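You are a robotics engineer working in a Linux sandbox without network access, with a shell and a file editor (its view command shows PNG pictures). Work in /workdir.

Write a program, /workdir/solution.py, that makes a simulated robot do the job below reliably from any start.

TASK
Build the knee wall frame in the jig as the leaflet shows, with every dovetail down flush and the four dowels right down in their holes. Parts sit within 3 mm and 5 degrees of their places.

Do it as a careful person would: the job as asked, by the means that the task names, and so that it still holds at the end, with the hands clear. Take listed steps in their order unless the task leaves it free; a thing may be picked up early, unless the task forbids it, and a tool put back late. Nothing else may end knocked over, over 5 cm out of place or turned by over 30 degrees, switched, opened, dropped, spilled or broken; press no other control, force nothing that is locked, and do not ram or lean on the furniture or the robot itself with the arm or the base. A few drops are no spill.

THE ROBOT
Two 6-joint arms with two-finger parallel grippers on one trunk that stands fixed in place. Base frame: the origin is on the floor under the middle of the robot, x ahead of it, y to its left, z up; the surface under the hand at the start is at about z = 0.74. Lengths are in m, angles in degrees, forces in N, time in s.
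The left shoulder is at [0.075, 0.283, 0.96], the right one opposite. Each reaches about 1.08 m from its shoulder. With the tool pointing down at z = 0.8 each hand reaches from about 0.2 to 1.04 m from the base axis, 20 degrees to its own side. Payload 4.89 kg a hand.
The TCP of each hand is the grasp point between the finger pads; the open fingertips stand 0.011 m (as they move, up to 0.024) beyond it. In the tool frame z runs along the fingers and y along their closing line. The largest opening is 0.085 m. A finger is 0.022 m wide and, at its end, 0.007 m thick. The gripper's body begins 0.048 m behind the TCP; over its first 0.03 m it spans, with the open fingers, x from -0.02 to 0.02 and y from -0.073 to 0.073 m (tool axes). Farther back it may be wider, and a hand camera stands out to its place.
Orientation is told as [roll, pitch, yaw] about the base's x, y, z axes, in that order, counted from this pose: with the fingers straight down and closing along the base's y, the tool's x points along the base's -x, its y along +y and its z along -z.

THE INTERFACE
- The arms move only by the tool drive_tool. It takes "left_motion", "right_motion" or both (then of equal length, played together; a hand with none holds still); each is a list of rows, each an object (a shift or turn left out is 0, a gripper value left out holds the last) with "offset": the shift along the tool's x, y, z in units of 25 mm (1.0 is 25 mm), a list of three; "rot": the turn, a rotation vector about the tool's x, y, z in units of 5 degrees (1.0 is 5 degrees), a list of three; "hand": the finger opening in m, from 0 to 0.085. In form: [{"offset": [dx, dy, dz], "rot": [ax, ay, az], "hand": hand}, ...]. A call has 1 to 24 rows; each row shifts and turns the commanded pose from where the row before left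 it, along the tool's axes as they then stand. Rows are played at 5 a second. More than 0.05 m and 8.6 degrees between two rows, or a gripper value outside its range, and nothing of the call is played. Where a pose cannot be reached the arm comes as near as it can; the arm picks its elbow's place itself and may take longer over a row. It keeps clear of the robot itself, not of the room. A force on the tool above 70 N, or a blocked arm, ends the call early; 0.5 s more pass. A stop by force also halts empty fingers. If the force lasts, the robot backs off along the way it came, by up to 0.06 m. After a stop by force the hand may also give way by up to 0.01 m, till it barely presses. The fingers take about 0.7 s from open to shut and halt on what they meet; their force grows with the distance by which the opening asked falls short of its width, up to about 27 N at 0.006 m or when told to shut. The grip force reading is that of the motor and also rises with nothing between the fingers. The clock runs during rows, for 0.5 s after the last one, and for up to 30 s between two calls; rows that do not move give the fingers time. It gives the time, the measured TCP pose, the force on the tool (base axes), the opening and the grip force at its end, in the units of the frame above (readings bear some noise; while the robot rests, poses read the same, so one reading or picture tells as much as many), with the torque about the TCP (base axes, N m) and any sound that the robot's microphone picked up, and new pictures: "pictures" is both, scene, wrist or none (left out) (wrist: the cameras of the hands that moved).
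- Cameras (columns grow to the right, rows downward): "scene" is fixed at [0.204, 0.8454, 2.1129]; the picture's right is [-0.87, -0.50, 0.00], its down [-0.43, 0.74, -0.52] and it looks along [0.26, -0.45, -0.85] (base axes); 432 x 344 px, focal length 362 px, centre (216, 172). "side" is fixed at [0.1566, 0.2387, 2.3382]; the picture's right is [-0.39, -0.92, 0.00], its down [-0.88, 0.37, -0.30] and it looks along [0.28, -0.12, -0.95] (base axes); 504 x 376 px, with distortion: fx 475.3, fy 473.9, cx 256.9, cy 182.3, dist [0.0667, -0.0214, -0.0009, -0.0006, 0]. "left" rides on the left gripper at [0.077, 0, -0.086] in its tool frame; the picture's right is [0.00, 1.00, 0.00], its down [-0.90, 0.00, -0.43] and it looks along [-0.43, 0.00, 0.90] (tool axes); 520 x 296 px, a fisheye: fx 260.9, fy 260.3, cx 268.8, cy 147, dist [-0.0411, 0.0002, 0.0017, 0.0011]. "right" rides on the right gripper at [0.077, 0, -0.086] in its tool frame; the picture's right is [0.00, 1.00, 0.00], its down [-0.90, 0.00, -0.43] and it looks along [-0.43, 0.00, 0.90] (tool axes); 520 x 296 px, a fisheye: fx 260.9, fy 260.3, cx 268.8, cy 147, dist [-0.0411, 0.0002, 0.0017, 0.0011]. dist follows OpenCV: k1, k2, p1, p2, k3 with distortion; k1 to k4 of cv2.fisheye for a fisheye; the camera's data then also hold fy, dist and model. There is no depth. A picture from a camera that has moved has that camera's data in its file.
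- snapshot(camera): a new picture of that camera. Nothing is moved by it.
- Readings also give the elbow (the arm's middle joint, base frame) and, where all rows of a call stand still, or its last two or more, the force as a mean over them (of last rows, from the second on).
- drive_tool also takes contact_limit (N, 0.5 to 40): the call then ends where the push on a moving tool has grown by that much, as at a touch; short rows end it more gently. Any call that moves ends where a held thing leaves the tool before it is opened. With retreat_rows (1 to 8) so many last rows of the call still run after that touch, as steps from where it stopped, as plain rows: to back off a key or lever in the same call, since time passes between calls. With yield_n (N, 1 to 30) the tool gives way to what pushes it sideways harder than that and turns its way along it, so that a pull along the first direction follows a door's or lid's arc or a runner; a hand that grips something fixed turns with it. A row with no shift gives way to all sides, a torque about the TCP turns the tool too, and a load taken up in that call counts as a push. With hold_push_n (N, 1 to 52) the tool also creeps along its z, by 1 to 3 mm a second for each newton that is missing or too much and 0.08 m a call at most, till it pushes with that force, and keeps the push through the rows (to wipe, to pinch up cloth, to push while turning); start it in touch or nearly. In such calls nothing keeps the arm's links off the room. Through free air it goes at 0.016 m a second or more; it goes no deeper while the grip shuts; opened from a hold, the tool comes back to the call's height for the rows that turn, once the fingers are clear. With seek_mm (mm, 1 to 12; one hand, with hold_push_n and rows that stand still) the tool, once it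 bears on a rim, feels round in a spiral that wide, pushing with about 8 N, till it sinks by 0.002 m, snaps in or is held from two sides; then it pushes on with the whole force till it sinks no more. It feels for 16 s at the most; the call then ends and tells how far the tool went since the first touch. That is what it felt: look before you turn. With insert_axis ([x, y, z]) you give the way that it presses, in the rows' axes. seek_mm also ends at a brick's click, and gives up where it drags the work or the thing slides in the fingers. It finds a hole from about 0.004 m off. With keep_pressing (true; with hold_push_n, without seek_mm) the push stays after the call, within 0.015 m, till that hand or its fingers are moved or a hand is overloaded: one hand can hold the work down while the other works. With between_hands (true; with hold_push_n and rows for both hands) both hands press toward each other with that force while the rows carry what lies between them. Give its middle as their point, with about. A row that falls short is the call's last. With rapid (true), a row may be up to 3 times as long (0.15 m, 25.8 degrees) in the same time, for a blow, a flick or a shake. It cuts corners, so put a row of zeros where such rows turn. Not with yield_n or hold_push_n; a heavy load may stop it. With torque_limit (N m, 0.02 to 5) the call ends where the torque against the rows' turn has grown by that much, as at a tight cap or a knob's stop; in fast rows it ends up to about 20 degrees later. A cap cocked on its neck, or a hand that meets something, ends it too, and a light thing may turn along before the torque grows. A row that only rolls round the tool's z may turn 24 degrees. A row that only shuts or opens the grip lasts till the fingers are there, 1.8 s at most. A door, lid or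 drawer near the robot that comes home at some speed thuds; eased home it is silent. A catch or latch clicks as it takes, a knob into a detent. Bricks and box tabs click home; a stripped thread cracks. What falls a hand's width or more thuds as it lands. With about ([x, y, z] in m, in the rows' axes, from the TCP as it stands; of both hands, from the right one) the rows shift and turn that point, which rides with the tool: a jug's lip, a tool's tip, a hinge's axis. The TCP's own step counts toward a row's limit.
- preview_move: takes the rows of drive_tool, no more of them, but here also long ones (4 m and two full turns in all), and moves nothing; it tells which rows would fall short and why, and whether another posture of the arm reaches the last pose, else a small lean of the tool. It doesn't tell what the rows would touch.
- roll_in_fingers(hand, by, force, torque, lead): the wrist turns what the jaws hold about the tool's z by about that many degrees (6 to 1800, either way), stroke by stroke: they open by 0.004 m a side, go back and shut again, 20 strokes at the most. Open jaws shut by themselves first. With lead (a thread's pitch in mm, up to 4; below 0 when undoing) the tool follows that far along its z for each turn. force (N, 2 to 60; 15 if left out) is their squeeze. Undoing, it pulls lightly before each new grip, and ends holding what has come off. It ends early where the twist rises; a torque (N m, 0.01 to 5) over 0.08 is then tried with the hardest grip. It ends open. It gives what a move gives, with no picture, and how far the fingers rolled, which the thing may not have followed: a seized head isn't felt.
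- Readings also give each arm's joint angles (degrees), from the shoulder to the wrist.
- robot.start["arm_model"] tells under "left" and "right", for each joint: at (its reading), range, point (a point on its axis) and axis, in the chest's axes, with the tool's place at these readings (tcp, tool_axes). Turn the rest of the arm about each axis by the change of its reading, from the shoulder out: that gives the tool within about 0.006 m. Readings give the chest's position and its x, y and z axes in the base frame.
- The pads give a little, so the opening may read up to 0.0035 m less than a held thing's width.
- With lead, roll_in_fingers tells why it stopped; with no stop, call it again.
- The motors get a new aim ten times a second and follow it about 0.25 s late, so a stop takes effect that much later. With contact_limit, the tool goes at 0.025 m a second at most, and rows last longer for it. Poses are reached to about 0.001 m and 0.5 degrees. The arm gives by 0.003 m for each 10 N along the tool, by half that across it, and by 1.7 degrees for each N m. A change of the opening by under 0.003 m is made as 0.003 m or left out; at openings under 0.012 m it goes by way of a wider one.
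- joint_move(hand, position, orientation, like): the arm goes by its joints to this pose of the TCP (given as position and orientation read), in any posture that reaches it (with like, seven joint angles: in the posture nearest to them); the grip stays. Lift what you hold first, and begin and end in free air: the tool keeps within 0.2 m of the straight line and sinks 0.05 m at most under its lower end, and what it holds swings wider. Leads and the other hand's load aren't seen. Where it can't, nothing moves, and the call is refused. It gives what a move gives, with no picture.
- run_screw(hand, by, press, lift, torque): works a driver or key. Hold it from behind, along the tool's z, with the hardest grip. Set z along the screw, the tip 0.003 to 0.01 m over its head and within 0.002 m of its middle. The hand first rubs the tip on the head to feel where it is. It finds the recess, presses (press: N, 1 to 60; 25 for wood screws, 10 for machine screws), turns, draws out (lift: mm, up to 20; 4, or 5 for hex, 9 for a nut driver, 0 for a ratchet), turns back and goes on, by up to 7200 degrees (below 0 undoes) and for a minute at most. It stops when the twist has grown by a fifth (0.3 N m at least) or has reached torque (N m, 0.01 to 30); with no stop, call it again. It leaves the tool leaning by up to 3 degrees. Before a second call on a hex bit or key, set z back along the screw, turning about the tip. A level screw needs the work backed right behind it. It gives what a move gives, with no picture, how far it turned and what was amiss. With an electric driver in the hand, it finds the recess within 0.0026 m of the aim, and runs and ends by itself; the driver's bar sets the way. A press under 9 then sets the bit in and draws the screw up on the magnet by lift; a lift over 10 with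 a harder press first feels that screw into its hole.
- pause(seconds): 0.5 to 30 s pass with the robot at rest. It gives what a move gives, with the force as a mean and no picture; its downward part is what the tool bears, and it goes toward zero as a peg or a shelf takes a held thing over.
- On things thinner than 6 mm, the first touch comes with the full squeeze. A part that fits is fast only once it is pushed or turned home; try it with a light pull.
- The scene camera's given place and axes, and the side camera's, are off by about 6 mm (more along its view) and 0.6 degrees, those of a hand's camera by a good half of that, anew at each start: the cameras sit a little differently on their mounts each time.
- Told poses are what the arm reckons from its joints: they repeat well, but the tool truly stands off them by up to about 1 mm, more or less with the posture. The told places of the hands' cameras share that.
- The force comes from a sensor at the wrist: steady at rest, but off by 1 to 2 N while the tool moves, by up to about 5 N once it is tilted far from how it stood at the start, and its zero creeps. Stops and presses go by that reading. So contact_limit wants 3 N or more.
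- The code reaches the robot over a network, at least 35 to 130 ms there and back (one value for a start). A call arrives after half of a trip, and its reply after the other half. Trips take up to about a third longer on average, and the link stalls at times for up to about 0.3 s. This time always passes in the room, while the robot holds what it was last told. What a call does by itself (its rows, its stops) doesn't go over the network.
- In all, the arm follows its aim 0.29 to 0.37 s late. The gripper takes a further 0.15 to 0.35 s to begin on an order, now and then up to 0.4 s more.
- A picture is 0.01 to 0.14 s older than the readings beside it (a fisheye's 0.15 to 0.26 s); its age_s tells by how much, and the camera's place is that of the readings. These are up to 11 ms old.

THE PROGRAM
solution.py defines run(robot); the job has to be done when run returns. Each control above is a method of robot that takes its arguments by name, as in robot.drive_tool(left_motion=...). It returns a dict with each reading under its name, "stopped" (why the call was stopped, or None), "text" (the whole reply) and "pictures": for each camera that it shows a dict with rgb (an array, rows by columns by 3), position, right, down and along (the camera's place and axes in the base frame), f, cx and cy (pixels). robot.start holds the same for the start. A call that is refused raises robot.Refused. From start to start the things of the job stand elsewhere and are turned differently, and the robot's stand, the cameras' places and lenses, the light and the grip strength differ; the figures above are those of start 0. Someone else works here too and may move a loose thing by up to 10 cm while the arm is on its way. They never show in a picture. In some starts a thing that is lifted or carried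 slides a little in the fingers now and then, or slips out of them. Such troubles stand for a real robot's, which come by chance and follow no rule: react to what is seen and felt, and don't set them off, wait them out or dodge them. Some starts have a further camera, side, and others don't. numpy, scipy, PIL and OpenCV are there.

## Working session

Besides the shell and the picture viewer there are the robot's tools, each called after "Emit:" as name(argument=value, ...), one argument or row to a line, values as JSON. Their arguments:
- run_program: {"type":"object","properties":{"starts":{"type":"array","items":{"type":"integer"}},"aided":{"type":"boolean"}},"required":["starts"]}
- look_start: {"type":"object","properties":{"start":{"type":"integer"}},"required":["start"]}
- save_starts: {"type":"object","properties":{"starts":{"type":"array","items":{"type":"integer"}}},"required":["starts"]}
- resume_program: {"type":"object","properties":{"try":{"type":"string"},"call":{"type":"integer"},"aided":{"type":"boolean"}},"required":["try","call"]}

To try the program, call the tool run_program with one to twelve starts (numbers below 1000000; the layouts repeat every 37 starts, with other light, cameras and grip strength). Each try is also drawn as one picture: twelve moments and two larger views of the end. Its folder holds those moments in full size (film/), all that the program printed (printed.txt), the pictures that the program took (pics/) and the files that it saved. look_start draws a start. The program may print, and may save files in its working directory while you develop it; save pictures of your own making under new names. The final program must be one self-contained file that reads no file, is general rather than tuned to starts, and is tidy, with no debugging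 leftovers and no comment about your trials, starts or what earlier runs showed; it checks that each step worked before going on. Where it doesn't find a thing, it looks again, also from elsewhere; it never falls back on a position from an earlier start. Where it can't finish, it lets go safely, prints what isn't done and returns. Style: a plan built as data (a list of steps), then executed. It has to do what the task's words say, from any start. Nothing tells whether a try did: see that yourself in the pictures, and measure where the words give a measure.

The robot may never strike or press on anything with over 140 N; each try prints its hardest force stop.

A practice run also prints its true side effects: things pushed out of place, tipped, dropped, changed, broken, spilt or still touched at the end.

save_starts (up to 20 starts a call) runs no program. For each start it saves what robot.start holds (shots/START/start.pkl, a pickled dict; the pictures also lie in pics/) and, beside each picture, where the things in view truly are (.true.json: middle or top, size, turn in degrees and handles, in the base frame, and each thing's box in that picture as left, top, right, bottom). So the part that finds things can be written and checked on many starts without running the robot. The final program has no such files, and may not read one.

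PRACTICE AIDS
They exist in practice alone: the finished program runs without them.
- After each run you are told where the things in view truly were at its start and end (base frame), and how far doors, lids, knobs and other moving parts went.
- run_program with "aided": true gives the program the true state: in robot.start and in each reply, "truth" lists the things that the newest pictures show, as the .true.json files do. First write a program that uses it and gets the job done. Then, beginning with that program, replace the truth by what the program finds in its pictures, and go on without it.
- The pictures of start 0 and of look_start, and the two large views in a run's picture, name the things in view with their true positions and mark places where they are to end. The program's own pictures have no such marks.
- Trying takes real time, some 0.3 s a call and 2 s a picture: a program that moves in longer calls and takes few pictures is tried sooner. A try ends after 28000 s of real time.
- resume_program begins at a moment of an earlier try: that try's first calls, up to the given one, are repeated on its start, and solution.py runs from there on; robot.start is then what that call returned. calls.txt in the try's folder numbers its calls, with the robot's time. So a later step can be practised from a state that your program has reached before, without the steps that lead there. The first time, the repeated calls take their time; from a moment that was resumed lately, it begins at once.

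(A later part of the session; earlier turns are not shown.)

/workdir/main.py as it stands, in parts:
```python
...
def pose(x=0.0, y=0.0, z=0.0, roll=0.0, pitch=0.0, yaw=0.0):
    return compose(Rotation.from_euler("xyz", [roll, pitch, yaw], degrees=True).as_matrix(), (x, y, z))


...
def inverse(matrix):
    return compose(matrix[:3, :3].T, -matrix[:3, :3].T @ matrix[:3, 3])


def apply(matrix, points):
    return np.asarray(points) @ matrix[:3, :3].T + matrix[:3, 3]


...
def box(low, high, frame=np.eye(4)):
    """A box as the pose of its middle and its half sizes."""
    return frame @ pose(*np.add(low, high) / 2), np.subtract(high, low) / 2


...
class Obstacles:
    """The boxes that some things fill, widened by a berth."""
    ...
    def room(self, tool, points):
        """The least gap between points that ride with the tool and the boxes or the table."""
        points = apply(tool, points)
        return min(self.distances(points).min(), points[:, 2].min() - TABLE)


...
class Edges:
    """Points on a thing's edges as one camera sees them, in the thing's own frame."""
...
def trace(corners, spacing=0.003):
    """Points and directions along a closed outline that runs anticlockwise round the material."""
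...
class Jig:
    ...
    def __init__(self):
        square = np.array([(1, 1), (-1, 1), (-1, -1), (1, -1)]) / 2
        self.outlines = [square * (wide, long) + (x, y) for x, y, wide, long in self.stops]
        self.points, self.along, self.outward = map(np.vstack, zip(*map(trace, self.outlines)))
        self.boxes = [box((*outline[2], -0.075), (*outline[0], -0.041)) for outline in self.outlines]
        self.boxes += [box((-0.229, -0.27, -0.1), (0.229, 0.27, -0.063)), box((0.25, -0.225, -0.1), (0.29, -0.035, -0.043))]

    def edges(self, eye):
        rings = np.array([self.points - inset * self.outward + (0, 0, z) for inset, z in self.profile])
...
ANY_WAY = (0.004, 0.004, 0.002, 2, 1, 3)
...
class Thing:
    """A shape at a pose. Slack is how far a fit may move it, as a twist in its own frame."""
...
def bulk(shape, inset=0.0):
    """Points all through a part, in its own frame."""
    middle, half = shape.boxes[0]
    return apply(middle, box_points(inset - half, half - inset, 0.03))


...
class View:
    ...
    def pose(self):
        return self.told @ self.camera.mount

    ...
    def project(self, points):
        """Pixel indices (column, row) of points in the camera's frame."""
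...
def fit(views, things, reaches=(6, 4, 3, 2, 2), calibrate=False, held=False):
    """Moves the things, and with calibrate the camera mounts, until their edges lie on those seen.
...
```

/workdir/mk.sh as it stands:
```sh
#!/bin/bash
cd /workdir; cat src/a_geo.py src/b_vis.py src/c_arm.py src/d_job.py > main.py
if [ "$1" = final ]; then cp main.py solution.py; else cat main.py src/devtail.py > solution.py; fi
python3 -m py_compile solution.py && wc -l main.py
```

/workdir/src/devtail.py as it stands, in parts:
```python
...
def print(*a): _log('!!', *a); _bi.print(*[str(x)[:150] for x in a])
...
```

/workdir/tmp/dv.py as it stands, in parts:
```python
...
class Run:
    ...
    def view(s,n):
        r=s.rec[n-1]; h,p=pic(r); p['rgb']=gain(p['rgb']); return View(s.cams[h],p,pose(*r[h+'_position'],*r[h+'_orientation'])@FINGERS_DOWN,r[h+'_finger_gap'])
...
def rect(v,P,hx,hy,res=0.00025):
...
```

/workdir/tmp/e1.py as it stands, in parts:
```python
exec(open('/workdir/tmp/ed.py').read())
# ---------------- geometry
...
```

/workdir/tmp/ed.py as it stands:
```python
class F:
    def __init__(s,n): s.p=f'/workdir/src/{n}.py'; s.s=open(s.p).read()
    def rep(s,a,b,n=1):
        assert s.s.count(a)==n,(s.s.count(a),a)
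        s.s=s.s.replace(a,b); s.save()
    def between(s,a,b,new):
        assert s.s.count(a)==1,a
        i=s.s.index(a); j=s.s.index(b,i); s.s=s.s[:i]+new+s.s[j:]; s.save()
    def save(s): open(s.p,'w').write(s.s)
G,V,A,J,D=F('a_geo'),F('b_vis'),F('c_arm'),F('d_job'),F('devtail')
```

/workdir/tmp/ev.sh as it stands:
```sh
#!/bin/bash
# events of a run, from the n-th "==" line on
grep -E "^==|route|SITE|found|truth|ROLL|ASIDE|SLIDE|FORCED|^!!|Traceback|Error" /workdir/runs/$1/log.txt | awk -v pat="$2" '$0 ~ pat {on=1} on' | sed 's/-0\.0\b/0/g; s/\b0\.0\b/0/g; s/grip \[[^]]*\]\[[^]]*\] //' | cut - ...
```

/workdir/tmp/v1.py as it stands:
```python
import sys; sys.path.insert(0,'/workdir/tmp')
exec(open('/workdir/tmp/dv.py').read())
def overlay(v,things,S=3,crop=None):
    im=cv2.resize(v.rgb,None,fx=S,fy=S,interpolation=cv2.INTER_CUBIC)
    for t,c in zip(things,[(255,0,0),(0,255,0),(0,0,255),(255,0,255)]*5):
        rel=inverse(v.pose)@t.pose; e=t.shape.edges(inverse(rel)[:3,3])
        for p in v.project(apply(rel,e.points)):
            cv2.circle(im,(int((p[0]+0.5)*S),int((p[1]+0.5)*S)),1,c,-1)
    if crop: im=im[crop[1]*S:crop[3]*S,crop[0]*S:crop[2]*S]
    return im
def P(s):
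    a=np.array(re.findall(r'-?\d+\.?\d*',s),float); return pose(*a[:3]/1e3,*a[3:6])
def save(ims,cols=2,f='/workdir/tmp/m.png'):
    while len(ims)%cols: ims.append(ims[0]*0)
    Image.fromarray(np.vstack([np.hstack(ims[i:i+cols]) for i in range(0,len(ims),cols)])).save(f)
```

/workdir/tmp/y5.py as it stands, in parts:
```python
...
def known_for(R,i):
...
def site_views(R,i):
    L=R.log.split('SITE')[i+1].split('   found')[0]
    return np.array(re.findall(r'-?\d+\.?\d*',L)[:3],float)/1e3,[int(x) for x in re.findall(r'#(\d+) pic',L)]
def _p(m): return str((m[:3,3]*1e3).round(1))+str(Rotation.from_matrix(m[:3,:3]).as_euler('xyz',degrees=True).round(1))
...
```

Emit:
run_program(
  starts=[6,14,22,24,30,2,5,13],
  aided=true,
)

```text
start 6: the program ran to its end; ended at 1804 s after 800 calls; force stops 0; side effects: none; picture: runs/018_start6/film.png
truly, at the start (base frame, m): wall plate middle [0.697, 0.254, 0.772], turned -180.0 degrees; wall plate middle [0.677, -0.352, 0.772], turned 1.0 degrees; end stud middle [0.63, 0.42, 0.772], turned 0.0 degrees; end stud middle [0.598, -0.425, 0.772], turned -3.0 degrees; jamb stud middle [0.694, 0.34, 0.772], turned -8.0 degrees; jamb stud middle [0.631, -0.508, 0.772], turned 2.0 degrees; hatch rail middle [0.542, 0.483, 0.772], turned -176.0 degrees; hatch rail middle [0.695, -0.627, 0.772], turned 4.0 degrees; dovetailed nogging middle [0.76, 0.519, 0.771], turned 27.0 degrees; dovetailed nogging middle [1.096, -0.267, 0.771], turned 44.0 degrees; jack stud middle [0.893, 0.543, 0.771], turned -79.0 degrees; jack stud middle [0.508, -0.594, 0.771], turned 19.0 degrees; locating dowel middle [0.945, -0.113, 0.777], turned -90.0 degrees; locating dowel middle [0.945, -0.158, 0.777], turned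 -90.0 degrees; locating dowel middle [0.945, -0.203, 0.777], turned -90.0 degrees; locating dowel middle [0.945, -0.248, 0.777], turned -90.0 degrees
truly, at the end (base frame, m): wall plate middle [0.494, -0.05, 0.784], turned -90.0 degrees; wall plate middle [0.856, -0.051, 0.784], turned 90.0 degrees; end stud middle [0.675, 0.17, 0.784], turned 0.0 degrees; end stud middle [0.674, -0.272, 0.784], turned 180.0 degrees; jamb stud middle [0.675, 0.051, 0.784], turned 0.0 degrees; jamb stud middle [0.675, -0.151, 0.784], turned 180.0 degrees; hatch rail middle [0.588, -0.05, 0.784], turned -90.0 degrees; hatch rail middle [0.763, -0.05, 0.784], turned 90.0 degrees; dovetailed nogging middle [0.675, 0.11, 0.783], turned -90.0 degrees; dovetailed nogging middle [0.675, -0.212, 0.783], turned -90.0 degrees; jack stud middle [0.54, -0.05, 0.783], turned 0.0 degrees; jack stud middle [0.81, -0.051, 0.783], turned 0.0 degrees; locating dowel middle [0.864, -0.212, 0.807], turned -89.0 degrees; locating dowel middle [0.946, -0.183, 0.771], turned -179.0 degrees; locating dowel middle [0.486, -0.211, 0.807], turned -110.0 degrees; locating dowel middle [0.864, 0.11, 0.807], turned 63.0 degrees
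Setback: the left arm was stopped: stopped in row 7 (left hand): the held thing left the tool; the commanded p
Setback: the jamb stud is no longer where it was.
Setback: the left arm was stopped: stopped in row 8 (left hand): the held thing left the tool; the commanded p
Setback: the right arm was stopped: stopped in row 5 (right hand): the held thing left the tool; the commanded
Setback: there is no way to take the dowel from where it lies.
GAVE UP dowel at (-0.189, +0.161) in the jig

start 14: the program ran to its end; ended at 1272 s after 591 calls; force stops 0; side effects: none; picture: runs/018_start14/film.png
truly, at the start (base frame, m): wall plate middle [0.656, 0.407, 0.772], turned -2.0 degrees; wall plate middle [0.631, -0.192, 0.772], turned -1.0 degrees; end stud middle [0.592, 0.575, 0.772], turned 1.0 degrees; end stud middle [0.573, -0.273, 0.772], turned -6.0 degrees; jamb stud middle [0.625, 0.492, 0.772], turned -3.0 degrees; jamb stud middle [0.688, -0.362, 0.772], turned 3.0 degrees; hatch rail middle [0.5, 0.643, 0.772], turned 0.0 degrees; hatch rail middle [0.783, -0.467, 0.772], turned 155.0 degrees; dovetailed nogging middle [0.588, 0.715, 0.771], turned -15.0 degrees; dovetailed nogging middle [1.028, -0.164, 0.771], turned 131.0 degrees; jack stud middle [0.768, 0.673, 0.771], turned -109.0 degrees; jack stud middle [0.5, -0.499, 0.771], turned 138.0 degrees; locating dowel middle [0.895, 0.037, 0.777], turned -90.0 degrees; locating dowel middle [0.895, -0.008, 0.777], turned -90.0 degrees; locating dowel middle [0.895, -0.053, 0.777], turned -90.0 degrees; locating dowel middle [0.895, -0.098, 0.777], turned -90.0 degrees
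truly, at the end (base frame, m): wall plate middle [0.806, 0.1, 0.784], turned 90.0 degrees; wall plate middle [0.444, 0.099, 0.784], turned -90.0 degrees; end stud middle [0.625, 0.321, 0.784], turned 0.0 degrees; end stud middle [0.625, -0.122, 0.784], turned -180.0 degrees; jamb stud middle [0.625, 0.201, 0.784], turned 0.0 degrees; jamb stud middle [0.625, -0.002, 0.784], turned -180.0 degrees; hatch rail middle [0.537, 0.099, 0.784], turned -90.0 degrees; hatch rail middle [0.713, 0.099, 0.784], turned 90.0 degrees; dovetailed nogging middle [0.625, 0.261, 0.783], turned -90.0 degrees; dovetailed nogging middle [0.625, -0.061, 0.783], turned 90.0 degrees; jack stud middle [0.76, 0.1, 0.783], turned 180.0 degrees; jack stud middle [0.49, 0.099, 0.783], turned -180.0 degrees; locating dowel middle [0.814, 0.261, 0.807], turned -90.0 degrees; locating dowel middle [0.436, 0.26, 0.807], turned -79.0 degrees; locating dowel middle [0.815, -0.061, 0.807], turned -89.0 degrees; locating dowel middle [0.436, -0.062, 0.807], turned -169.0 degrees
Setback: the jamb stud is no longer where it was.
The frame is built and dowelled.

start 22: the program ran to its end; ended at 973 s after 448 calls; force stops 0; side effects: none; picture: runs/018_start22/film.png
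truly, at the start (base frame, m): wall plate middle [0.565, 0.319, 0.772], turned 176.0 degrees; wall plate middle [0.614, -0.301, 0.772], turned 3.0 degrees; end stud middle [0.498, 0.475, 0.772], turned -1.0 degrees; end stud middle [0.497, -0.376, 0.772], turned 3.0 degrees; jamb stud middle [0.555, 0.401, 0.772], turned -1.0 degrees; jamb stud middle [0.553, -0.473, 0.772], turned 6.0 degrees; hatch rail middle [0.419, 0.575, 0.772], turned 161.0 degrees; hatch rail middle [0.59, -0.585, 0.772], turned -178.0 degrees; dovetailed nogging middle [0.784, 0.483, 0.771], turned -78.0 degrees; dovetailed nogging middle [0.987, -0.388, 0.771], turned -102.0 degrees; jack stud middle [0.635, 0.577, 0.771], turned 17.0 degrees; jack stud middle [0.397, -0.615, 0.771], turned -146.0 degrees; locating dowel middle [0.845, -0.063, 0.777], turned -90.0 degrees; locating dowel middle [0.845, -0.108, 0.777], turned -90.0 degrees; locating dowel middle [0.845, -0.153, 0.777], turned -90.0 degrees; locating dowel middle [0.845, -0.198, 0.777], turned -90.0 degrees
truly, at the end (base frame, m): wall plate middle [0.394, 0.0, 0.784], turned -90.0 degrees; wall plate middle [0.756, 0.0, 0.784], turned 90.0 degrees; end stud middle [0.575, 0.221, 0.784], turned 0.0 degrees; end stud middle [0.575, -0.222, 0.784], turned 180.0 degrees; jamb stud middle [0.575, 0.101, 0.784], turned 0.0 degrees; jamb stud middle [0.575, -0.101, 0.784], turned -180.0 degrees; hatch rail middle [0.663, 0.0, 0.784], turned 90.0 degrees; hatch rail middle [0.488, -0.001, 0.784], turned -90.0 degrees; dovetailed nogging middle [0.575, 0.161, 0.783], turned -90.0 degrees; dovetailed nogging middle [0.575, -0.161, 0.783], turned -90.0 degrees; jack stud middle [0.709, 0.0, 0.783], turned 0.0 degrees; jack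 stud middle [0.441, -0.001, 0.783], turned 180.0 degrees; locating dowel middle [0.386, 0.161, 0.807], turned 147.0 degrees; locating dowel middle [0.764, 0.161, 0.807], turned -70.0 degrees; locating dowel middle [0.764, -0.161, 0.807], turned -90.0 degrees; locating dowel middle [0.386, -0.161, 0.807], turned -90.0 degrees
The frame is built and dowelled.

start 24: the program ran to its end; ended at 2528 s after 1132 calls; force stops 0; side effects: knee dowel4 on the floor; picture: runs/018_start24/film.png
truly, at the start (base frame, m): wall plate middle [0.525, 0.467, 0.772], turned 177.0 degrees; wall plate middle [0.642, -0.163, 0.772], turned 6.0 degrees; end stud middle [0.443, 0.62, 0.772], turned -1.0 degrees; end stud middle [0.48, -0.247, 0.772], turned 0.0 degrees; jamb stud middle [0.462, 0.557, 0.772], turned 1.0 degrees; jamb stud middle [0.517, -0.308, 0.772], turned 1.0 degrees; hatch rail middle [0.408, 0.723, 0.772], turned 2.0 degrees; hatch rail middle [0.688, -0.432, 0.772], turned -148.0 degrees; dovetailed nogging middle [0.734, 0.684, 0.771], turned 3.0 degrees; dovetailed nogging middle [0.83, -0.287, 0.771], turned 46.0 degrees; jack stud middle [0.766, 0.592, 0.771], turned -86.0 degrees; jack stud middle [0.36, -0.402, 0.771], turned -122.0 degrees; locating dowel middle [0.795, 0.087, 0.777], turned -90.0 degrees; locating dowel middle [0.795, 0.042, 0.777], turned -90.0 degrees; locating dowel middle [0.795, -0.003, 0.777], turned -90.0 degrees; locating dowel middle [0.795, -0.048, 0.777], turned -90.0 degrees
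truly, at the end (base frame, m): wall plate middle [0.344, 0.149, 0.784], turned -90.0 degrees; wall plate middle [0.706, 0.15, 0.784], turned 90.0 degrees; end stud middle [0.525, 0.371, 0.784], turned 0.0 degrees; end stud middle [0.525, -0.071, 0.784], turned -180.0 degrees; jamb stud middle [0.525, 0.251, 0.784], turned 0.0 degrees; jamb stud middle [0.525, 0.049, 0.784], turned -180.0 degrees; hatch rail middle [0.613, 0.15, 0.784], turned 90.0 degrees; hatch rail middle [0.437, 0.15, 0.784], turned -90.0 degrees; dovetailed nogging middle [0.524, 0.311, 0.783], turned -90.0 degrees; dovetailed nogging middle [0.525, -0.011, 0.783], turned -90.0 degrees; jack stud middle [0.659, 0.15, 0.783], turned -180.0 degrees; jack stud middle [0.391, 0.15, 0.783], turned 180.0 degrees; locating dowel middle [0.714, 0.312, 0.807], turned 169.0 degrees; locating dowel middle [0.714, -0.01, 0.807], turned -108.0 degrees; locating dowel middle [0.336, -0.011, 0.807], turned -110.0 degrees; locating dowel middle [0.25, -0.487, 0.006], turned -32.0 degrees
Setback: no dowel is to be seen.
GAVE UP dowel at (-0.189, +0.161) in the jig

start 30: the program ran to its end; ended at 909 s after 426 calls; force stops 0; side effects: none; picture: runs/018_start30/film.png
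truly, at the start (base frame, m): wall plate middle [0.634, 0.365, 0.772], turned 174.0 degrees; wall plate middle [0.683, -0.269, 0.772], turned -1.0 degrees; end stud middle [0.574, 0.561, 0.772], turned 0.0 degrees; end stud middle [0.534, -0.351, 0.772], turned 174.0 degrees; jamb stud middle [0.588, 0.472, 0.772], turned -2.0 degrees; jamb stud middle [0.58, -0.42, 0.772], turned 0.0 degrees; hatch rail middle [0.502, 0.658, 0.772], turned 10.0 degrees; hatch rail middle [0.863, -0.523, 0.772], turned 170.0 degrees; dovetailed nogging middle [0.675, 0.655, 0.771], turned -150.0 degrees; dovetailed nogging middle [0.94, -0.378, 0.771], turned 50.0 degrees; jack stud middle [0.886, 0.553, 0.771], turned -50.0 degrees; jack stud middle [0.615, -0.534, 0.771], turned -155.0 degrees; locating dowel middle [0.895, -0.013, 0.777], turned -90.0 degrees; locating dowel middle [0.895, -0.058, 0.777], turned -90.0 degrees; locating dowel middle [0.895, -0.103, 0.777], turned -90.0 degrees; locating dowel middle [0.895, -0.148, 0.777], turned -90.0 degrees
truly, at the end (base frame, m): wall plate middle [0.444, 0.05, 0.784], turned -90.0 degrees; wall plate middle [0.806, 0.05, 0.784], turned 90.0 degrees; end stud middle [0.625, 0.271, 0.784], turned 0.0 degrees; end stud middle [0.625, -0.171, 0.784], turned 180.0 degrees; jamb stud middle [0.625, 0.151, 0.784], turned 0.0 degrees; jamb stud middle [0.625, -0.051, 0.784], turned -180.0 degrees; hatch rail middle [0.537, 0.05, 0.784], turned -90.0 degrees; hatch rail middle [0.713, 0.05, 0.784], turned 90.0 degrees; dovetailed nogging middle [0.625, 0.211, 0.783], turned 90.0 degrees; dovetailed nogging middle [0.625, -0.111, 0.783], turned -90.0 degrees; jack stud middle [0.76, 0.05, 0.783], turned 180.0 degrees; jack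 stud middle [0.49, 0.05, 0.783], turned 180.0 degrees; locating dowel middle [0.814, 0.211, 0.807], turned -90.0 degrees; locating dowel middle [0.814, -0.111, 0.807], turned -90.0 degrees; locating dowel middle [0.436, -0.112, 0.807], turned -109.0 degrees
Setback: the jack stud is not in the fingers.
Setback: there is no way to take the dowel from where it lies.
GAVE UP dowel at (-0.189, +0.161) in the jig

start 2: the program ran to its end; ended at 875 s after 409 calls; force stops 0; side effects: none; picture: runs/018_start2/film.png
truly, at the start (base frame, m): wall plate middle [0.636, 0.307, 0.772], turned -179.0 degrees; wall plate middle [0.606, -0.323, 0.772], turned 1.0 degrees; end stud middle [0.529, 0.465, 0.772], turned 5.0 degrees; end stud middle [0.552, -0.387, 0.772], turned -3.0 degrees; jamb stud middle [0.569, 0.375, 0.772], turned 4.0 degrees; jamb stud middle [0.589, -0.463, 0.772], turned 3.0 degrees; hatch rail middle [0.552, 0.614, 0.772], turned -1.0 degrees; hatch rail middle [0.651, -0.595, 0.772], turned -178.0 degrees; dovetailed nogging middle [0.737, 0.602, 0.771], turned 135.0 degrees; dovetailed nogging middle [0.855, -0.467, 0.771], turned -14.0 degrees; jack stud middle [0.86, 0.571, 0.771], turned 73.0 degrees; jack stud middle [0.455, -0.578, 0.771], turned 124.0 degrees; locating dowel middle [0.895, -0.063, 0.777], turned -90.0 degrees; locating dowel middle [0.895, -0.108, 0.777], turned -90.0 degrees; locating dowel middle [0.895, -0.153, 0.777], turned -90.0 degrees; locating dowel middle [0.895, -0.198, 0.777], turned -90.0 degrees
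truly, at the end (base frame, m): wall plate middle [0.806, 0.0, 0.784], turned 90.0 degrees; wall plate middle [0.444, 0.001, 0.784], turned -90.0 degrees; end stud middle [0.625, 0.221, 0.784], turned 0.0 degrees; end stud middle [0.624, -0.221, 0.784], turned 180.0 degrees; jamb stud middle [0.625, 0.101, 0.784], turned 0.0 degrees; jamb stud middle [0.625, -0.101, 0.784], turned 180.0 degrees; hatch rail middle [0.537, 0.0, 0.784], turned -90.0 degrees; hatch rail middle [0.712, 0.0, 0.784], turned 90.0 degrees; dovetailed nogging middle [0.625, 0.161, 0.783], turned -90.0 degrees; dovetailed nogging middle [0.625, -0.161, 0.783], turned 90.0 degrees; jack stud middle [0.759, 0.0, 0.783], turned 0.0 degrees; jack stud middle [0.49, 0.0, 0.783], turned -180.0 degrees; locating dowel middle [0.814, 0.161, 0.807], turned -90.0 degrees; locating dowel middle [0.814, -0.161, 0.807], turned -90.0 degrees; locating dowel middle [0.891, -0.153, 0.771], turned -172.0 degrees; locating dowel middle [0.436, -0.161, 0.807], turned -90.0 degrees
Setback: there is no way to take the dowel from where it lies.
GAVE UP dowel at (-0.189, +0.161) in the jig

start 5: the program ran to its end; ended at 1390 s after 578 calls; force stops 0; side effects: none; picture: runs/018_start5/film.png
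truly, at the start (base frame, m): wall plate middle [0.718, 0.3, 0.772], turned 180.0 degrees; wall plate middle [0.753, -0.305, 0.772], turned -4.0 degrees; end stud middle [0.613, 0.453, 0.772], turned -1.0 degrees; end stud middle [0.631, -0.4, 0.772], turned 0.0 degrees; jamb stud middle [0.642, 0.373, 0.772], turned -2.0 degrees; jamb stud middle [0.593, -0.465, 0.772], turned 3.0 degrees; hatch rail middle [0.597, 0.607, 0.772], turned 47.0 degrees; hatch rail middle [0.753, -0.584, 0.772], turned 162.0 degrees; dovetailed nogging middle [0.879, 0.563, 0.771], turned 148.0 degrees; dovetailed nogging middle [0.874, -0.457, 0.771], turned 177.0 degrees; jack stud middle [0.917, 0.417, 0.771], turned -36.0 degrees; jack stud middle [0.559, -0.558, 0.771], turned 111.0 degrees; locating dowel middle [0.945, -0.063, 0.777], turned -90.0 degrees; locating dowel middle [0.945, -0.108, 0.777], turned -90.0 degrees; locating dowel middle [0.945, -0.153, 0.777], turned -90.0 degrees; locating dowel middle [0.945, -0.198, 0.777], turned -90.0 degrees
truly, at the end (base frame, m): wall plate middle [0.494, 0.0, 0.784], turned -90.0 degrees; wall plate middle [0.856, 0.0, 0.784], turned 90.0 degrees; end stud middle [0.675, 0.221, 0.784], turned 0.0 degrees; end stud middle [0.674, -0.221, 0.784], turned 180.0 degrees; jamb stud middle [0.642, 0.373, 0.772], turned -2.0 degrees; jamb stud middle [0.593, -0.465, 0.772], turned 3.0 degrees; hatch rail middle [0.597, 0.607, 0.772], turned 47.0 degrees; hatch rail middle [0.753, -0.584, 0.772], turned 162.0 degrees; dovetailed nogging middle [0.879, 0.563, 0.771], turned 148.0 degrees; dovetailed nogging middle [0.874, -0.457, 0.771], turned 177.0 degrees; jack stud middle [0.917, 0.417, 0.771], turned -36.0 degrees; jack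 stud middle [0.559, -0.558, 0.771], turned 111.0 degrees; locating dowel middle [0.945, -0.063, 0.777], turned -90.0 degrees; locating dowel middle [0.945, -0.108, 0.777], turned -90.0 degrees; locating dowel middle [0.945, -0.153, 0.777], turned -90.0 degrees; locating dowel middle [0.945, -0.198, 0.777], turned -90.0 degrees
Setback: no end stud is to be seen.
GAVE UP end stud at (+0.000, +0.221) in the jig

start 13: the program ran to its end; ended at 1371 s after 606 calls; force stops 0; side effects: none; picture: runs/018_start13/film.png
truly, at the start (base frame, m): wall plate middle [0.65, 0.323, 0.772], turned -179.0 degrees; wall plate middle [0.685, -0.335, 0.772], turned 2.0 degrees; end stud middle [0.668, 0.475, 0.772], turned -172.0 degrees; end stud middle [0.58, -0.397, 0.772], turned 0.0 degrees; jamb stud middle [0.58, 0.397, 0.772], turned 0.0 degrees; jamb stud middle [0.615, -0.624, 0.772], turned 5.0 degrees; hatch rail middle [0.516, 0.624, 0.772], turned -180.0 degrees; hatch rail middle [0.743, -0.525, 0.772], turned 12.0 degrees; dovetailed nogging middle [0.685, 0.574, 0.771], turned -8.0 degrees; dovetailed nogging middle [0.905, -0.449, 0.771], turned 4.0 degrees; jack stud middle [0.932, 0.569, 0.771], turned 49.0 degrees; jack stud middle [0.522, -0.508, 0.771], turned -155.0 degrees; locating dowel middle [0.895, -0.063, 0.777], turned -90.0 degrees; locating dowel middle [0.895, -0.108, 0.777], turned -90.0 degrees; locating dowel middle [0.895, -0.153, 0.777], turned -90.0 degrees; locating dowel middle [0.895, -0.198, 0.777], turned -90.0 degrees
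truly, at the end (base frame, m): wall plate middle [0.444, 0.0, 0.784], turned -90.0 degrees; wall plate middle [0.806, -0.001, 0.784], turned 90.0 degrees; end stud middle [0.624, -0.221, 0.784], turned 180.0 degrees; end stud middle [0.625, 0.221, 0.784], turned 0.0 degrees; jamb stud middle [0.625, 0.101, 0.784], turned 0.0 degrees; jamb stud middle [0.625, -0.101, 0.784], turned 180.0 degrees; hatch rail middle [0.536, 0.0, 0.784], turned -90.0 degrees; hatch rail middle [0.713, -0.001, 0.784], turned 90.0 degrees; dovetailed nogging middle [0.625, 0.161, 0.783], turned 90.0 degrees; dovetailed nogging middle [0.625, -0.162, 0.783], turned 90.0 degrees; jack stud middle [0.76, -0.001, 0.783], turned 0.0 degrees; jack stud middle [0.49, 0.0, 0.783], turned 180.0 degrees; locating dowel middle [0.436, 0.162, 0.807], turned 24.0 degrees; locating dowel middle [0.814, 0.16, 0.807], turned -70.0 degrees; locating dowel middle [0.815, -0.162, 0.807], turned -90.0 degrees; locating dowel middle [0.436, -0.161, 0.807], turned -90.0 degrees
Setback: the dowel is not in the fingers.
The frame is built and dowelled.
```

```bash
cd /workdir; tmp/ev.sh 018_start5 'end stud at .+0.000, .0.221' 170 | head -24; for s in 6 30 2; do echo "--- $s"; tmp/ev.sh 018_start$s 'dowel at .-0.189, .0.161' 200 | grep -v "^==" | head -7; done; echo; tmp/ev.sh 018_start24 'dowel at .-0.189, .0.161' 200 | head -8
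```

```text
== end stud at (+0.000, -0.221) in the jig
   route end s right cost 42 open 0.049 grasp [630.9 -398.7 791.0][0 0 179.9] seat [675.1 -220.6 815.0][0 0 0]
== end stud at (+0.000, +0.221) in the jig
   route end s left cost 16 open 0.049 grasp [613.1 453.7 791.0][0 0 -1.1] seat [674.9 221.4 815.0][0 0 -180.0]
   FORCED DROP
!! Setback: the left arm was stopped: forced.
== end stud at (+0.000, +0.221) in the jig
   SITE [674.4 221.1 888.1]
   found  unknown [950.6 438.5 773.7 518.2 -15.4 851.6 901.2 389.1 808.8] missing ['end stud']
   SITE [950.6 438.5 773.7]
   found  unknown [745.9 226.6 815.5 661.2 624.5 811.5] missing ['end stud']
   SITE [518.2 -15.4 851.6]
   found  unknown [647.3 196.0 814.3 650.2 -251.9 768.8 579.6 -193.8 810.7] missing ['end stud']
   SITE [594.9 180.4 815.0]
   found  unknown [675.5 220.9 815.0 886.5 39.2 792.3 829.0 42.5 816.3 884.2 383.3 816.7 857.1 46.6 823.3] missing ['end stud']
   SITE [675.5 220.9 815.0]
   found  unknown [950.1 439.5 774.4] missing ['end stud']
   SITE [886.5 39.2 792.3]
   found  unknown [720.6 219.6 814.7 739.3 -189.8 815.7 744.0 -253.0 782.3 790.5 320.2 847.9] missing ['end stud']
   SITE [894.9 180.5 815.0]
   found  unknown [713.2 221.6 815.5 718.8 399.7 762.8 609.3 -18.4 898.9 919.1 460.3 773.5] missing ['end stud']
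   SITE [713.2 221.6 815.5]
   found  unknown [] missing ['end stud']
   SITE [718.8 399.7 762.8]
--- 6
   route dowel right cost 36 open 0.028 grasp [943.5 -247.5 813.0][0 -10.0 0] seat [486.4 -210.9 840.0][0 0 -0.1]
!! Setback: the right arm was stopped: stopped in row 5 (right hand): the held thing left the tool; the commanded pose is now the measured one.
   SITE [922.0 -339.7 924.1]
   found dowel/lying[971.2 -333.6 752.0][0 0 138.0][1.00 1.00] unknown [] missing []
   truth {('locating d', (0.971, -0.333, 0.746), -132.0, 90)}
   route dowel right cost 38 open 0.028 grasp [943.1 -203.6 813.0][0 -10.0 20.0] seat [486.4 -210.9 840.0][0 0 -0.1]
   route dowel right cost 30 open 0.028 grasp [943.1 -157.4 813.0][0 -10.0 0] seat [864.4 -211.5 840.0][0 0 -0.1]
--- 30
   route dowel right cost 27 open 0.028 grasp [895.2 -147.7 811.5][0 0 0] seat [436.0 -111.0 840.0][0 0 0]
   FORCED DROP
!! Setback: the right arm was stopped: forced.
   SITE [891.2 -146.5 921.7]
   found dowel[895.5 -147.4 810.0][0 0 0][1.00 1.00] unknown [] missing []
   route dowel right cost 28 open 0.028 grasp [895.5 -147.4 811.5][0 0 20.0] seat [436.0 -111.0 840.0][0 0 0]
   route dowel right cost 29 open 0.028 grasp [892.6 -102.6 813.0][0 -10.0 0] seat [814.0 -111.0 840.0][0 0 0]
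--- 2
   route dowel right cost 27 open 0.028 grasp [894.7 -198.1 811.5][0 0 0] seat [435.8 -161.0 840.0][0 0 0]
   route dowel right cost 19 open 0.028 grasp [894.8 -153.0 811.5][0 0 0] seat [813.8 -161.1 840.0][0 0 0]
   FORCED DROP
!! Setback: the right arm was stopped: forced.
   SITE [893.9 -153.1 921.6]
   found dowel/lying[890.6 -153.5 778.1][0 0.2 98.1][0.97 1.00] unknown [] missing []
   truth {('locating d', (0.891, -0.153, 0.771), -172.0, 90)}

== dowel at (-0.189, -0.161) in the jig
   route dowel right cost 26 open 0.028 grasp [794.7 -47.6 811.5][0 0 0] seat [335.8 -11.3 840.0][0 0 0]
   FORCED DROP
!! Setback: the right arm was stopped: forced.
== dowel at (-0.189, -0.161) in the jig
   SITE [482.4 -139.1 919.7]
   found  unknown [] missing ['dowel']
   SITE [444.8 -30.3 815.0]
```

```bash
cd /workdir; tmp/ev.sh 018_start6 'dowel at .-0.189, -0.161' 200 | grep -v "^==" | tail -12;  tmp/ev.sh 018_start30 'dowel at .-0.189, -0.161' 200 | grep -v "^==" | tail -12; grep -c SITE runs/018_start{2,6,30}/log.txt
```

```text
!! Setback: the right arm was stopped: forced.
   SITE [766.6 -377.7 881.7]
   found dowel/lying[799.8 -381.4 752.0][0 0 178.4][1.00 1.00] unknown [] missing []
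   truth {('locating d', (0.8, -0.381, 0.746), 88.0, 90), ('locating d', (0.946, -0.183, 0.771), -179.0, 90)}
   route dowel/lying right cost 89 open 0.028 grasp [767.4 -380.5 767.2][0 -35.0 -1.6] seat [864.8 110.5 840.0][0 0 99.9]
!! Setback: there is no way to take the dowel from where it lies.
   SITE [946.7 -183.2 777.8]
   found dowel/lying[946.3 -183.2 777.7][0 -0.1 90.4][0.89 1.00] unknown [] missing []
   truth {('locating d', (0.946, -0.183, 0.771), -179.0, 90)}
!! Setback: there is no way to take the dowel from where it lies.
!! GAVE UP
!! Not done: dowel at (-0.189, +0.161) in the jig.
!! Setback: the left arm was stopped: forced.
   SITE [872.0 127.5 940.9]
   found dowel/lying[864.5 -0.4 752.0][0 0 93.5][0.94 0.96] unknown [] missing []
   truth {('locating d', (0.865, 0, 0.746), -176.0, 90)}
   route dowel left cost 43 open 0.028 grasp [890.0 -57.7 813.8][0 -20.0 0] seat [814.0 211.0 840.0][0 0 0]
!! Setback: there is no way to take the dowel from where it lies.
   SITE [864.5 -0.4 752.0]
   found dowel/lying[864.9 -0.2 752.0][0 0 -86.4][0.94 1.00] unknown [] missing []
   truth {('locating d', (0.865, 0, 0.746), -176.0, 90)}
!! Setback: there is no way to take the dowel from where it lies.
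!! GAVE UP
!! Not done: dowel at (-0.189, +0.161) in the jig.
runs/018_start2/log.txt:3
runs/018_start6/log.txt:17
runs/018_start30/log.txt:4
```

```bash
cd /workdir; cat > tmp/s1.py <<'E'
import sys
A=sys.argv[1:]; __name__='x'
exec(open('/workdir/tmp/y5.py').read())
ims=[]
for a in A:
    run,i=a.split(':'); R=Run(run); site,ns=site_views(R,int(i))
    for n in ns[1::2][:3]:
        v=R.view(n); c=v.project(apply(inverse(v.pose),site*(1,1,0)+(0,0,0.76))).astype(int).clip((90,60),(430,236))
        ims.append(overlay(v,[],3,(c[0]-90,c[1]-60,c[0]+90,c[1]+60)))
save(ims,3)
E
python3 tmp/s1.py 018_start2:2 018_start30:3
```

```text
(no output)
```

View /workdir/tmp/m.png

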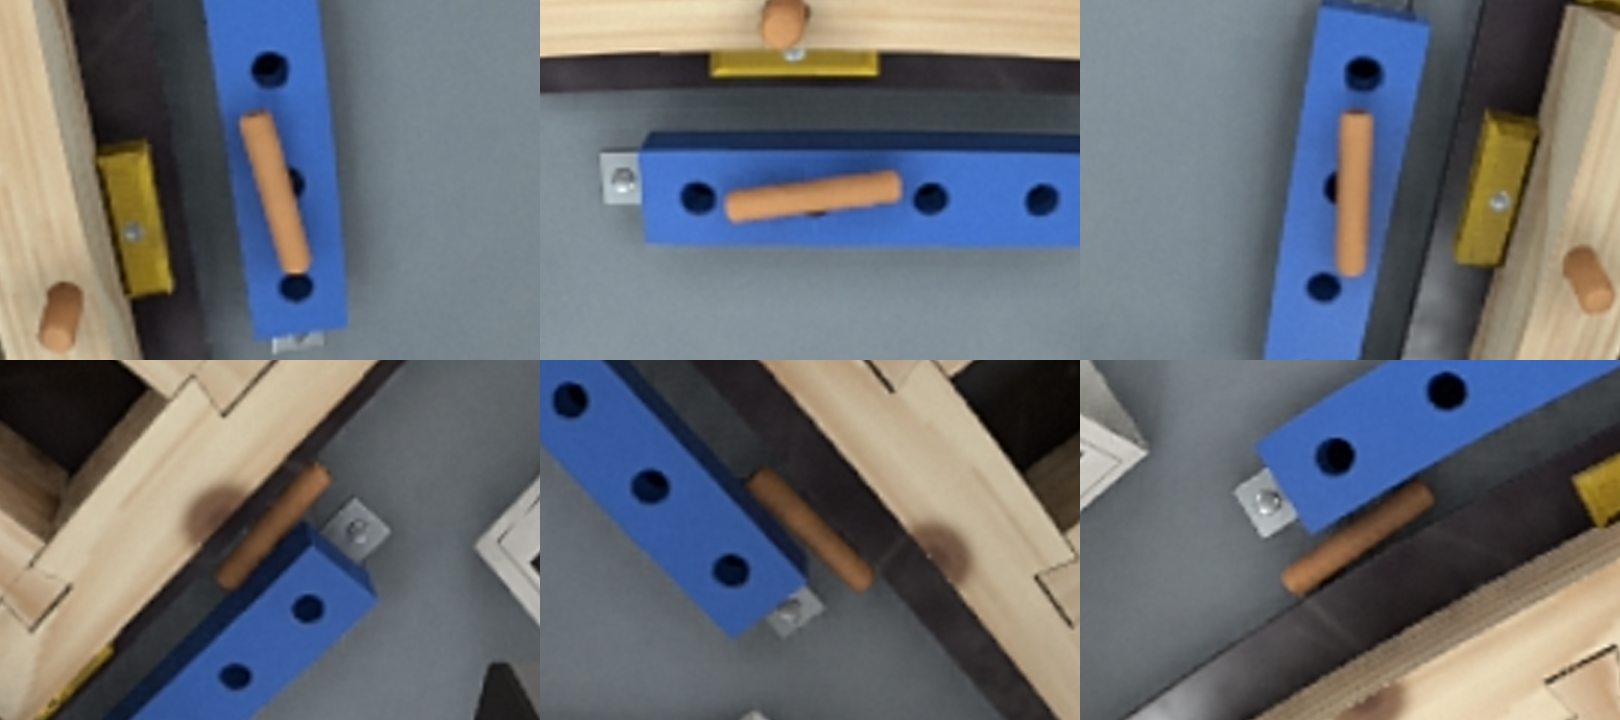

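```bash
cd /workdir; cat > tmp/s2.py <<'E'
import sys
A=sys.argv[1:]; __name__='x'
exec(open('/workdir/tmp/y5.py').read())
class Rk:
    colour,contrast=(-1,0,1),0.15
    def __init__(s,a,b): s.p,s.a,s.o=trace(np.array([(a,b),(-a,b),(-a,-b),(a,-b)])); s.a0=a
    def edges(s,eye):
        w=(np.sum((eye-s.p)*s.o,axis=1)<0)*1.0
        return Edges(s.p,s.a,s.o,w,np.abs(s.p[:,0])<s.a0-1e-4)
for a in A:
    run,i=a.split(':'); R=Run(run); site,ns=site_views(R,int(i)); views=[R.view(n) for n in ns]
    for w,l in [(0.02,0.09),(0.02,0.095),(0.018,0.09),(0.02,0.0875)]:
        t=Thing(Rk(w,l),R.jig@pose(0.27,-0.13,-0.05),(0.01,0.01,0.01,0.01,0.01,1)); fit(views,[t],(8,6,4,3,2,2)); print(run,w,l,_p(inverse(R.jig)@t.pose),t.support.round(2))
ims=[rect(v,R.jig@pose(0.27,-0.13,-0.05),0.05,0.13,0.0005) for v in views]
save(ims,7)
E
python3 tmp/s2.py 018_start30:3 018_start2:2
```

```text
018_start30 0.02 0.09 [ 270.  -130.2  -49.7][ 0. -0.  0.] [1. 1.]
018_start30 0.02 0.095 [ 269.8 -135.4  -49.2][ 0.  0. -0.] [0.98 0.56]
018_start30 0.018 0.09 [ 272.1 -130.2  -49.8][ 0.  0. -0.] [0.85 1.  ]
018_start30 0.02 0.0875 [ 268.6 -129.1  -45.9][-0.  0.  0.] [1.   0.83]
018_start2 0.02 0.09 [ 269.7 -130.6  -49.9][ 0.  0. -0.] [1. 1.]
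018_start2 0.02 0.095 [ 269.7 -135.8  -49.4][-0.  0. -0.] [0.96 0.58]
018_start2 0.018 0.09 [ 270.4 -130.8  -48.5][-0.  0.  0.] [0.85 0.99]
018_start2 0.02 0.0875 [ 269.4 -130.5  -46.6][0. 0. 0.] [1.   0.72]
```

View /workdir/tmp/m.png

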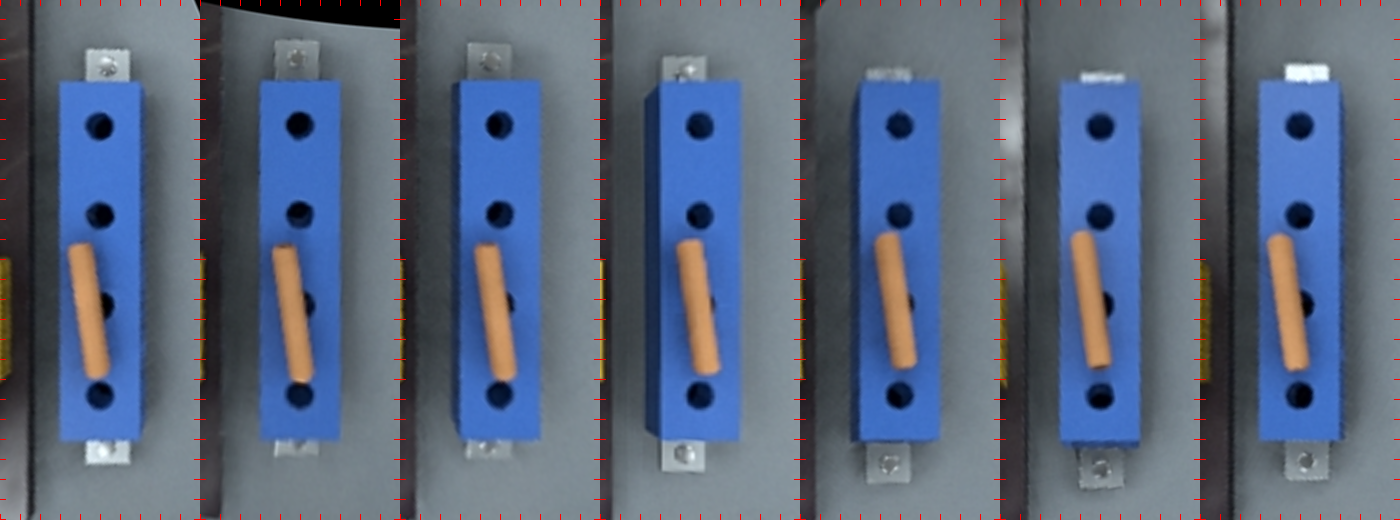

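```bash
cd /workdir; python3 - <<'E'
exec(open('/workdir/tmp/ed.py').read())
G.rep("""        self.boxes += [box((-0.229, -0.27, -0.1), (0.229, 0.27, -0.063)), box((0.25, -0.225, -0.1), (0.29, -0.035, -0.043))]
""","""        self.boxes += [box((-0.229, -0.27, -0.1), (0.229, 0.27, -0.063)),
                       box((0.25, -0.22, -0.1), (0.29, -0.04, -0.05)), box((0.259, -0.242, -0.1), (0.281, -0.018, -0.071))]
""")
E
./mk.sh; cat tmp/y7.py; cat tmp/y8.py | head -30
```

```text
1946 main.py
__name__='x'; exec(open('/workdir/tmp/t3.py').read())
import re
def P(s):
    a=np.array(re.findall(r'-?\d+\.?\d*',s),float); return pose(*a[:3]/1e3,*a[3:6])
def _p(m): return str((m[:3,3]*1e3).round(0))+str(Rotation.from_matrix(m[:3,:3]).as_euler('xyz',degrees=True).round(0))
def bench(s):
    b,B=setup(s,np.random.default_rng(0)); B.loose=[]
    B.placed=[Thing(st.shape,B.seat(st)) for st in b.todo[:15]]; return b,B,b.todo[15]
def solve(B,step,m,verbose=False):
    part=Thing(LYING_DOWEL,m); B.loose=[part]; out=[]
    for _ in range(3):
        if r:=B.route(part,step): return out+['seat'],r
        if r:=B.way_aside(part,step): return out+['aside'+('/end' if r.hold.span>0.03 else '')+f' c{r.hold.cost:.0f}'],r
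        if r:=B.way_out(part): out.append(f'push{np.linalg.norm((r.seat-part.pose)[:3,3])*1e3:.0f}/{r.hold.opening}'); part.pose=r.seat
        else: break
    return out+['FAIL'],None
if sys.argv[1]=='cases':
  for s,m in [(2,'856.2 -159.0 771.9 -0.1 -51.8 -166.2'),(22,'807.1 -159.4 773.3 0.3 -53.1 173.4'),(24,'766.9 32.0 752.0 0 0 -91.8'),(5,'895.7 -112.8 764.0 0 0 118.5'),(5,'1077.6 -96.5 752 0 0 140.7'),(27,'871.0 151.2 752.0 0 0 -106.2'),(22,'816 109 761 0 17 106')]:
    b,B,step=bench(s); t0=time.time(); o,r=solve(B,step,P(m)); print(s,_p(inverse(B.jig.pose)@P(m)),o,r and (r.arm.name,_p(r.grasp@FINGERS_DOWN),r.hold.opening),round(time.time()-t0),flush=True)
elif sys.argv[1]=='rand':
  rng=np.random.default_rng(int(sys.argv[2])); n=0
  while n<int(sys.argv[3]):
    s=int(rng.integers(37)); b,B,step=bench(s); O=Obstacles(B.things())
    x,y,yaw=rng.uniform(0.2,0.32),rng.uniform(-0.28,0.3),rng.uniform(0,180); ok=None
    for lev in (TABLE,BOARD):
        m=B.jig.pose@pose(x,y,lev+0.012-FRAME_TOP,yaw=yaw); ax=apply(m,[(k,0,-0.006) for k in np.linspace(-0.027,0.027,9)])
        if O.distances(ax).min()>0.0055 and (lev==TABLE or x<0.226 and abs(y)<0.27): ok=m; break
    if ok is None: continue
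    n+=1; t0=time.time(); o,r=solve(B,step,ok); print(s,_p(inverse(B.jig.pose)@ok),o,round(time.time()-t0),flush=True)
sys_argv=__import__('sys').argv; sys_argv[1:]=['none']; exec(open('/workdir/tmp/y7.py').read())
for s,m in [(24,'242 -118 -63 0 0 -92'),(5,'221 -113 -51 0 0 119'),(5,'403 -96 -63 0 0 141'),(5,'275 170 -63 0 0 110')]:
    b,B,step=bench(s); part=Thing(LYING_DOWEL,B.jig.pose@P(m)); B.loose=[part]; O=Obstacles(B.things(without=part))
    for name in ('holds','pushes'):
        H=[h for h in getattr(LYING_DOWEL,name) if B.has_room(part.pose@h.tool,h,O)]
        T=list(islice(B.takes(part,H),40))
        print(s,m,name,'room',len(H),'takes',len(T))
        for h in sorted(H,key=lambda h:h.cost)[:3]*(not T): print('     room only',round(h.cost),_p(part.pose@h.tool@FINGERS_DOWN),[(a.reaches(part.pose@h.tool),a.reaches(backed_off(part.pose@h.tool,LOOK_BACK))) for a in B.arms])
        for r in T[:8 if name=='pushes' else 3]: print('     ',r.arm.name,round(r.cost),round(r.hold.opening,3),_p(inverse(B.jig.pose)@r.grasp@FINGERS_DOWN))
```

```bash
cd /workdir; python3 - <<'E'
s=open('/workdir/tmp/y7.py').read()
s=s.replace("for s,m in [(2,'856.2","for s,m in [(2,'890.6 -153.5 778.1 0 0.2 98.1'),(6,'946.3 -183.2 777.7 0 -0.1 90.4'),(30,'864.9 -0.2 752.0 0 0 -86.4'),(2,'856.2")
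open('/workdir/tmp/y7.py','w').write(s)
E
(python3 tmp/y7.py cases &  VERB=1 python3 tmp/y5.py 018_start5:0,4; wait) 2>&1 | cut -c1-200
```

```text
2 [ 266. -154.  -37.][ 0.  0. 98.] ['aside c12'] ('right', '[ 891. -153.  791.][ 0.  0. 98.]', np.float64(0.028)) 2
6 [ 271. -133.  -37.][-0. -0. 90.] ['aside c46'] ('right', '[ 946. -187.  794.][  0. -30.  90.]', np.float64(0.028)) 2
30 [240. -50. -63.][  0.   0. -86.] ['FAIL'] None 2
2 [ 231. -159.  -43.][  -0.  -52. -166.] ['aside c73'] ('right', '[ 847. -161.  807.][ 0.  7. 14.]', np.float64(0.028)) 1
22 [ 232. -159.  -42.][  0. -53. 173.] ['aside c63'] ('right', '[ 806. -159.  799.][-0.  8. -6.]', np.float64(0.028)) 2
018_start5 0 [ 4.941e-01 -8.000e-04  8.874e-01] {((0.503, 0.0, 0.783), -90.0, 59)}
       Toppled 0.063 0.56 [0.87 0.95] -0.13 0 = 2.25 [4.932e+02 7.000e-01 7.991e+02][-33.1   0.   90. ]
       Toppled 0.063 0.56 [0.87 0.95] 0.13 0 = 2.51 [4.932e+02 7.000e-01 7.991e+02][ 33.1  -0.  -90. ]
       Toppled 0.063 0.56 [0.87 0.95] -0.13 0 = 2.25 [4.932e+02 7.000e-01 7.991e+02][-33.1   0.   90. ]
       Toppled 0.063 0.56 [0.87 0.95] 0.13 0 = 2.51 [4.932e+02 7.000e-01 7.991e+02][ 33.1  -0.  -90. ]
    raw Toppled 0.063 [4.932e+02 7.000e-01 7.991e+02][ 33.1  -0.  -90. ] [0.87 0.95]
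    -> Toppled [4.932e+02 7.000e-01 7.991e+02][ 33.1  -0.  -90. ] [0.87 0.95] centre [5.036e+02 6.000e-01 7.831e+02] None
    unknown [] 6
018_start5 4 [0.9506 0.4385 0.7737] set()
    unknown [[0.746, 0.227, 0.816], [0.661, 0.625, 0.811]] 7
24 [ 242. -118.  -63.][  0.   0. -92.] ['push160/0.085', 'seat'] ('right', '[ 766. -163.  766.][ -0. -45.  88.]', 0.028) 20
5 [ 221. -113.  -51.][  0.   0. 119.] ['FAIL'] None 3
5 [403. -96. -63.][  0.   0. 141.] ['FAIL'] None 1
27 [246.   1. -63.][   0.    0. -106.] ['aside c86'] ('left', '[881. 167. 767.][ 0.  0. 29.]', np.float64(0.054970562748477135)) 4
22 [241. 109. -54.][  0.  17. 106.] ['aside c76'] ('left', '[822. 110. 777.][-12. -12. -28.]', np.float64(0.054970562748477135)) 3
```

```bash
cd /workdir; grep -n "SITE" runs/018_start5/log.txt | head -9; cat > tmp/s3.py <<'E'
import sys
A=sys.argv[1:]; __name__='x'
exec(open('/workdir/tmp/y5.py').read())
R=Run('018_start5')
for i in (3,6,7):
    step,known=known_for(R,i); site,ns=site_views(R,i); views=[R.view(n) for n in ns]
    seat=R.jig@pose(step.x,step.y,yaw=step.yaw)
    t=Thing(step.shape,seat,ANY_WAY); fit(views,[t],(5,4,3,2,2)); print(site,step,_p(t.pose),t.support.round(2),Obstacles(known).room(t.pose,bulk(t.shape,0.016)))
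E
python3 tmp/s3.py
```

```text
109:   SITE [494.1 -0.8 887.4]
149:   SITE [676.0 -108.2 790.1]
182:   SITE [638.0 -157.4 799.0]
272:   SITE [674.4 221.1 888.1]
289:   SITE [950.6 438.5 773.7]
306:   SITE [518.2 -15.4 851.6]
325:   SITE [594.9 180.4 815.0]
342:   SITE [675.5 220.9 815.0]
359:   SITE [886.5 39.2 792.3]
[0.6744 0.2211 0.8881] end stud at (+0.000, +0.221) in the jig [674.8 221.4 814. ][  0.4  -0.  179.8] [0.99 0.81] 0.0017966219008872138
[0.5949 0.1804 0.815 ] end stud at (+0.000, +0.221) in the jig [675.3 221.5 814.1][ 1.000e-01 -1.000e-01  1.798e+02] [1.   0.83] 0.0016804534056810323
[0.6755 0.2209 0.815 ] end stud at (+0.000, +0.221) in the jig [674.8 221.5 814.1][3.000e-01 1.000e-01 1.798e+02] [1.   0.76] 0.001786832833086744
```

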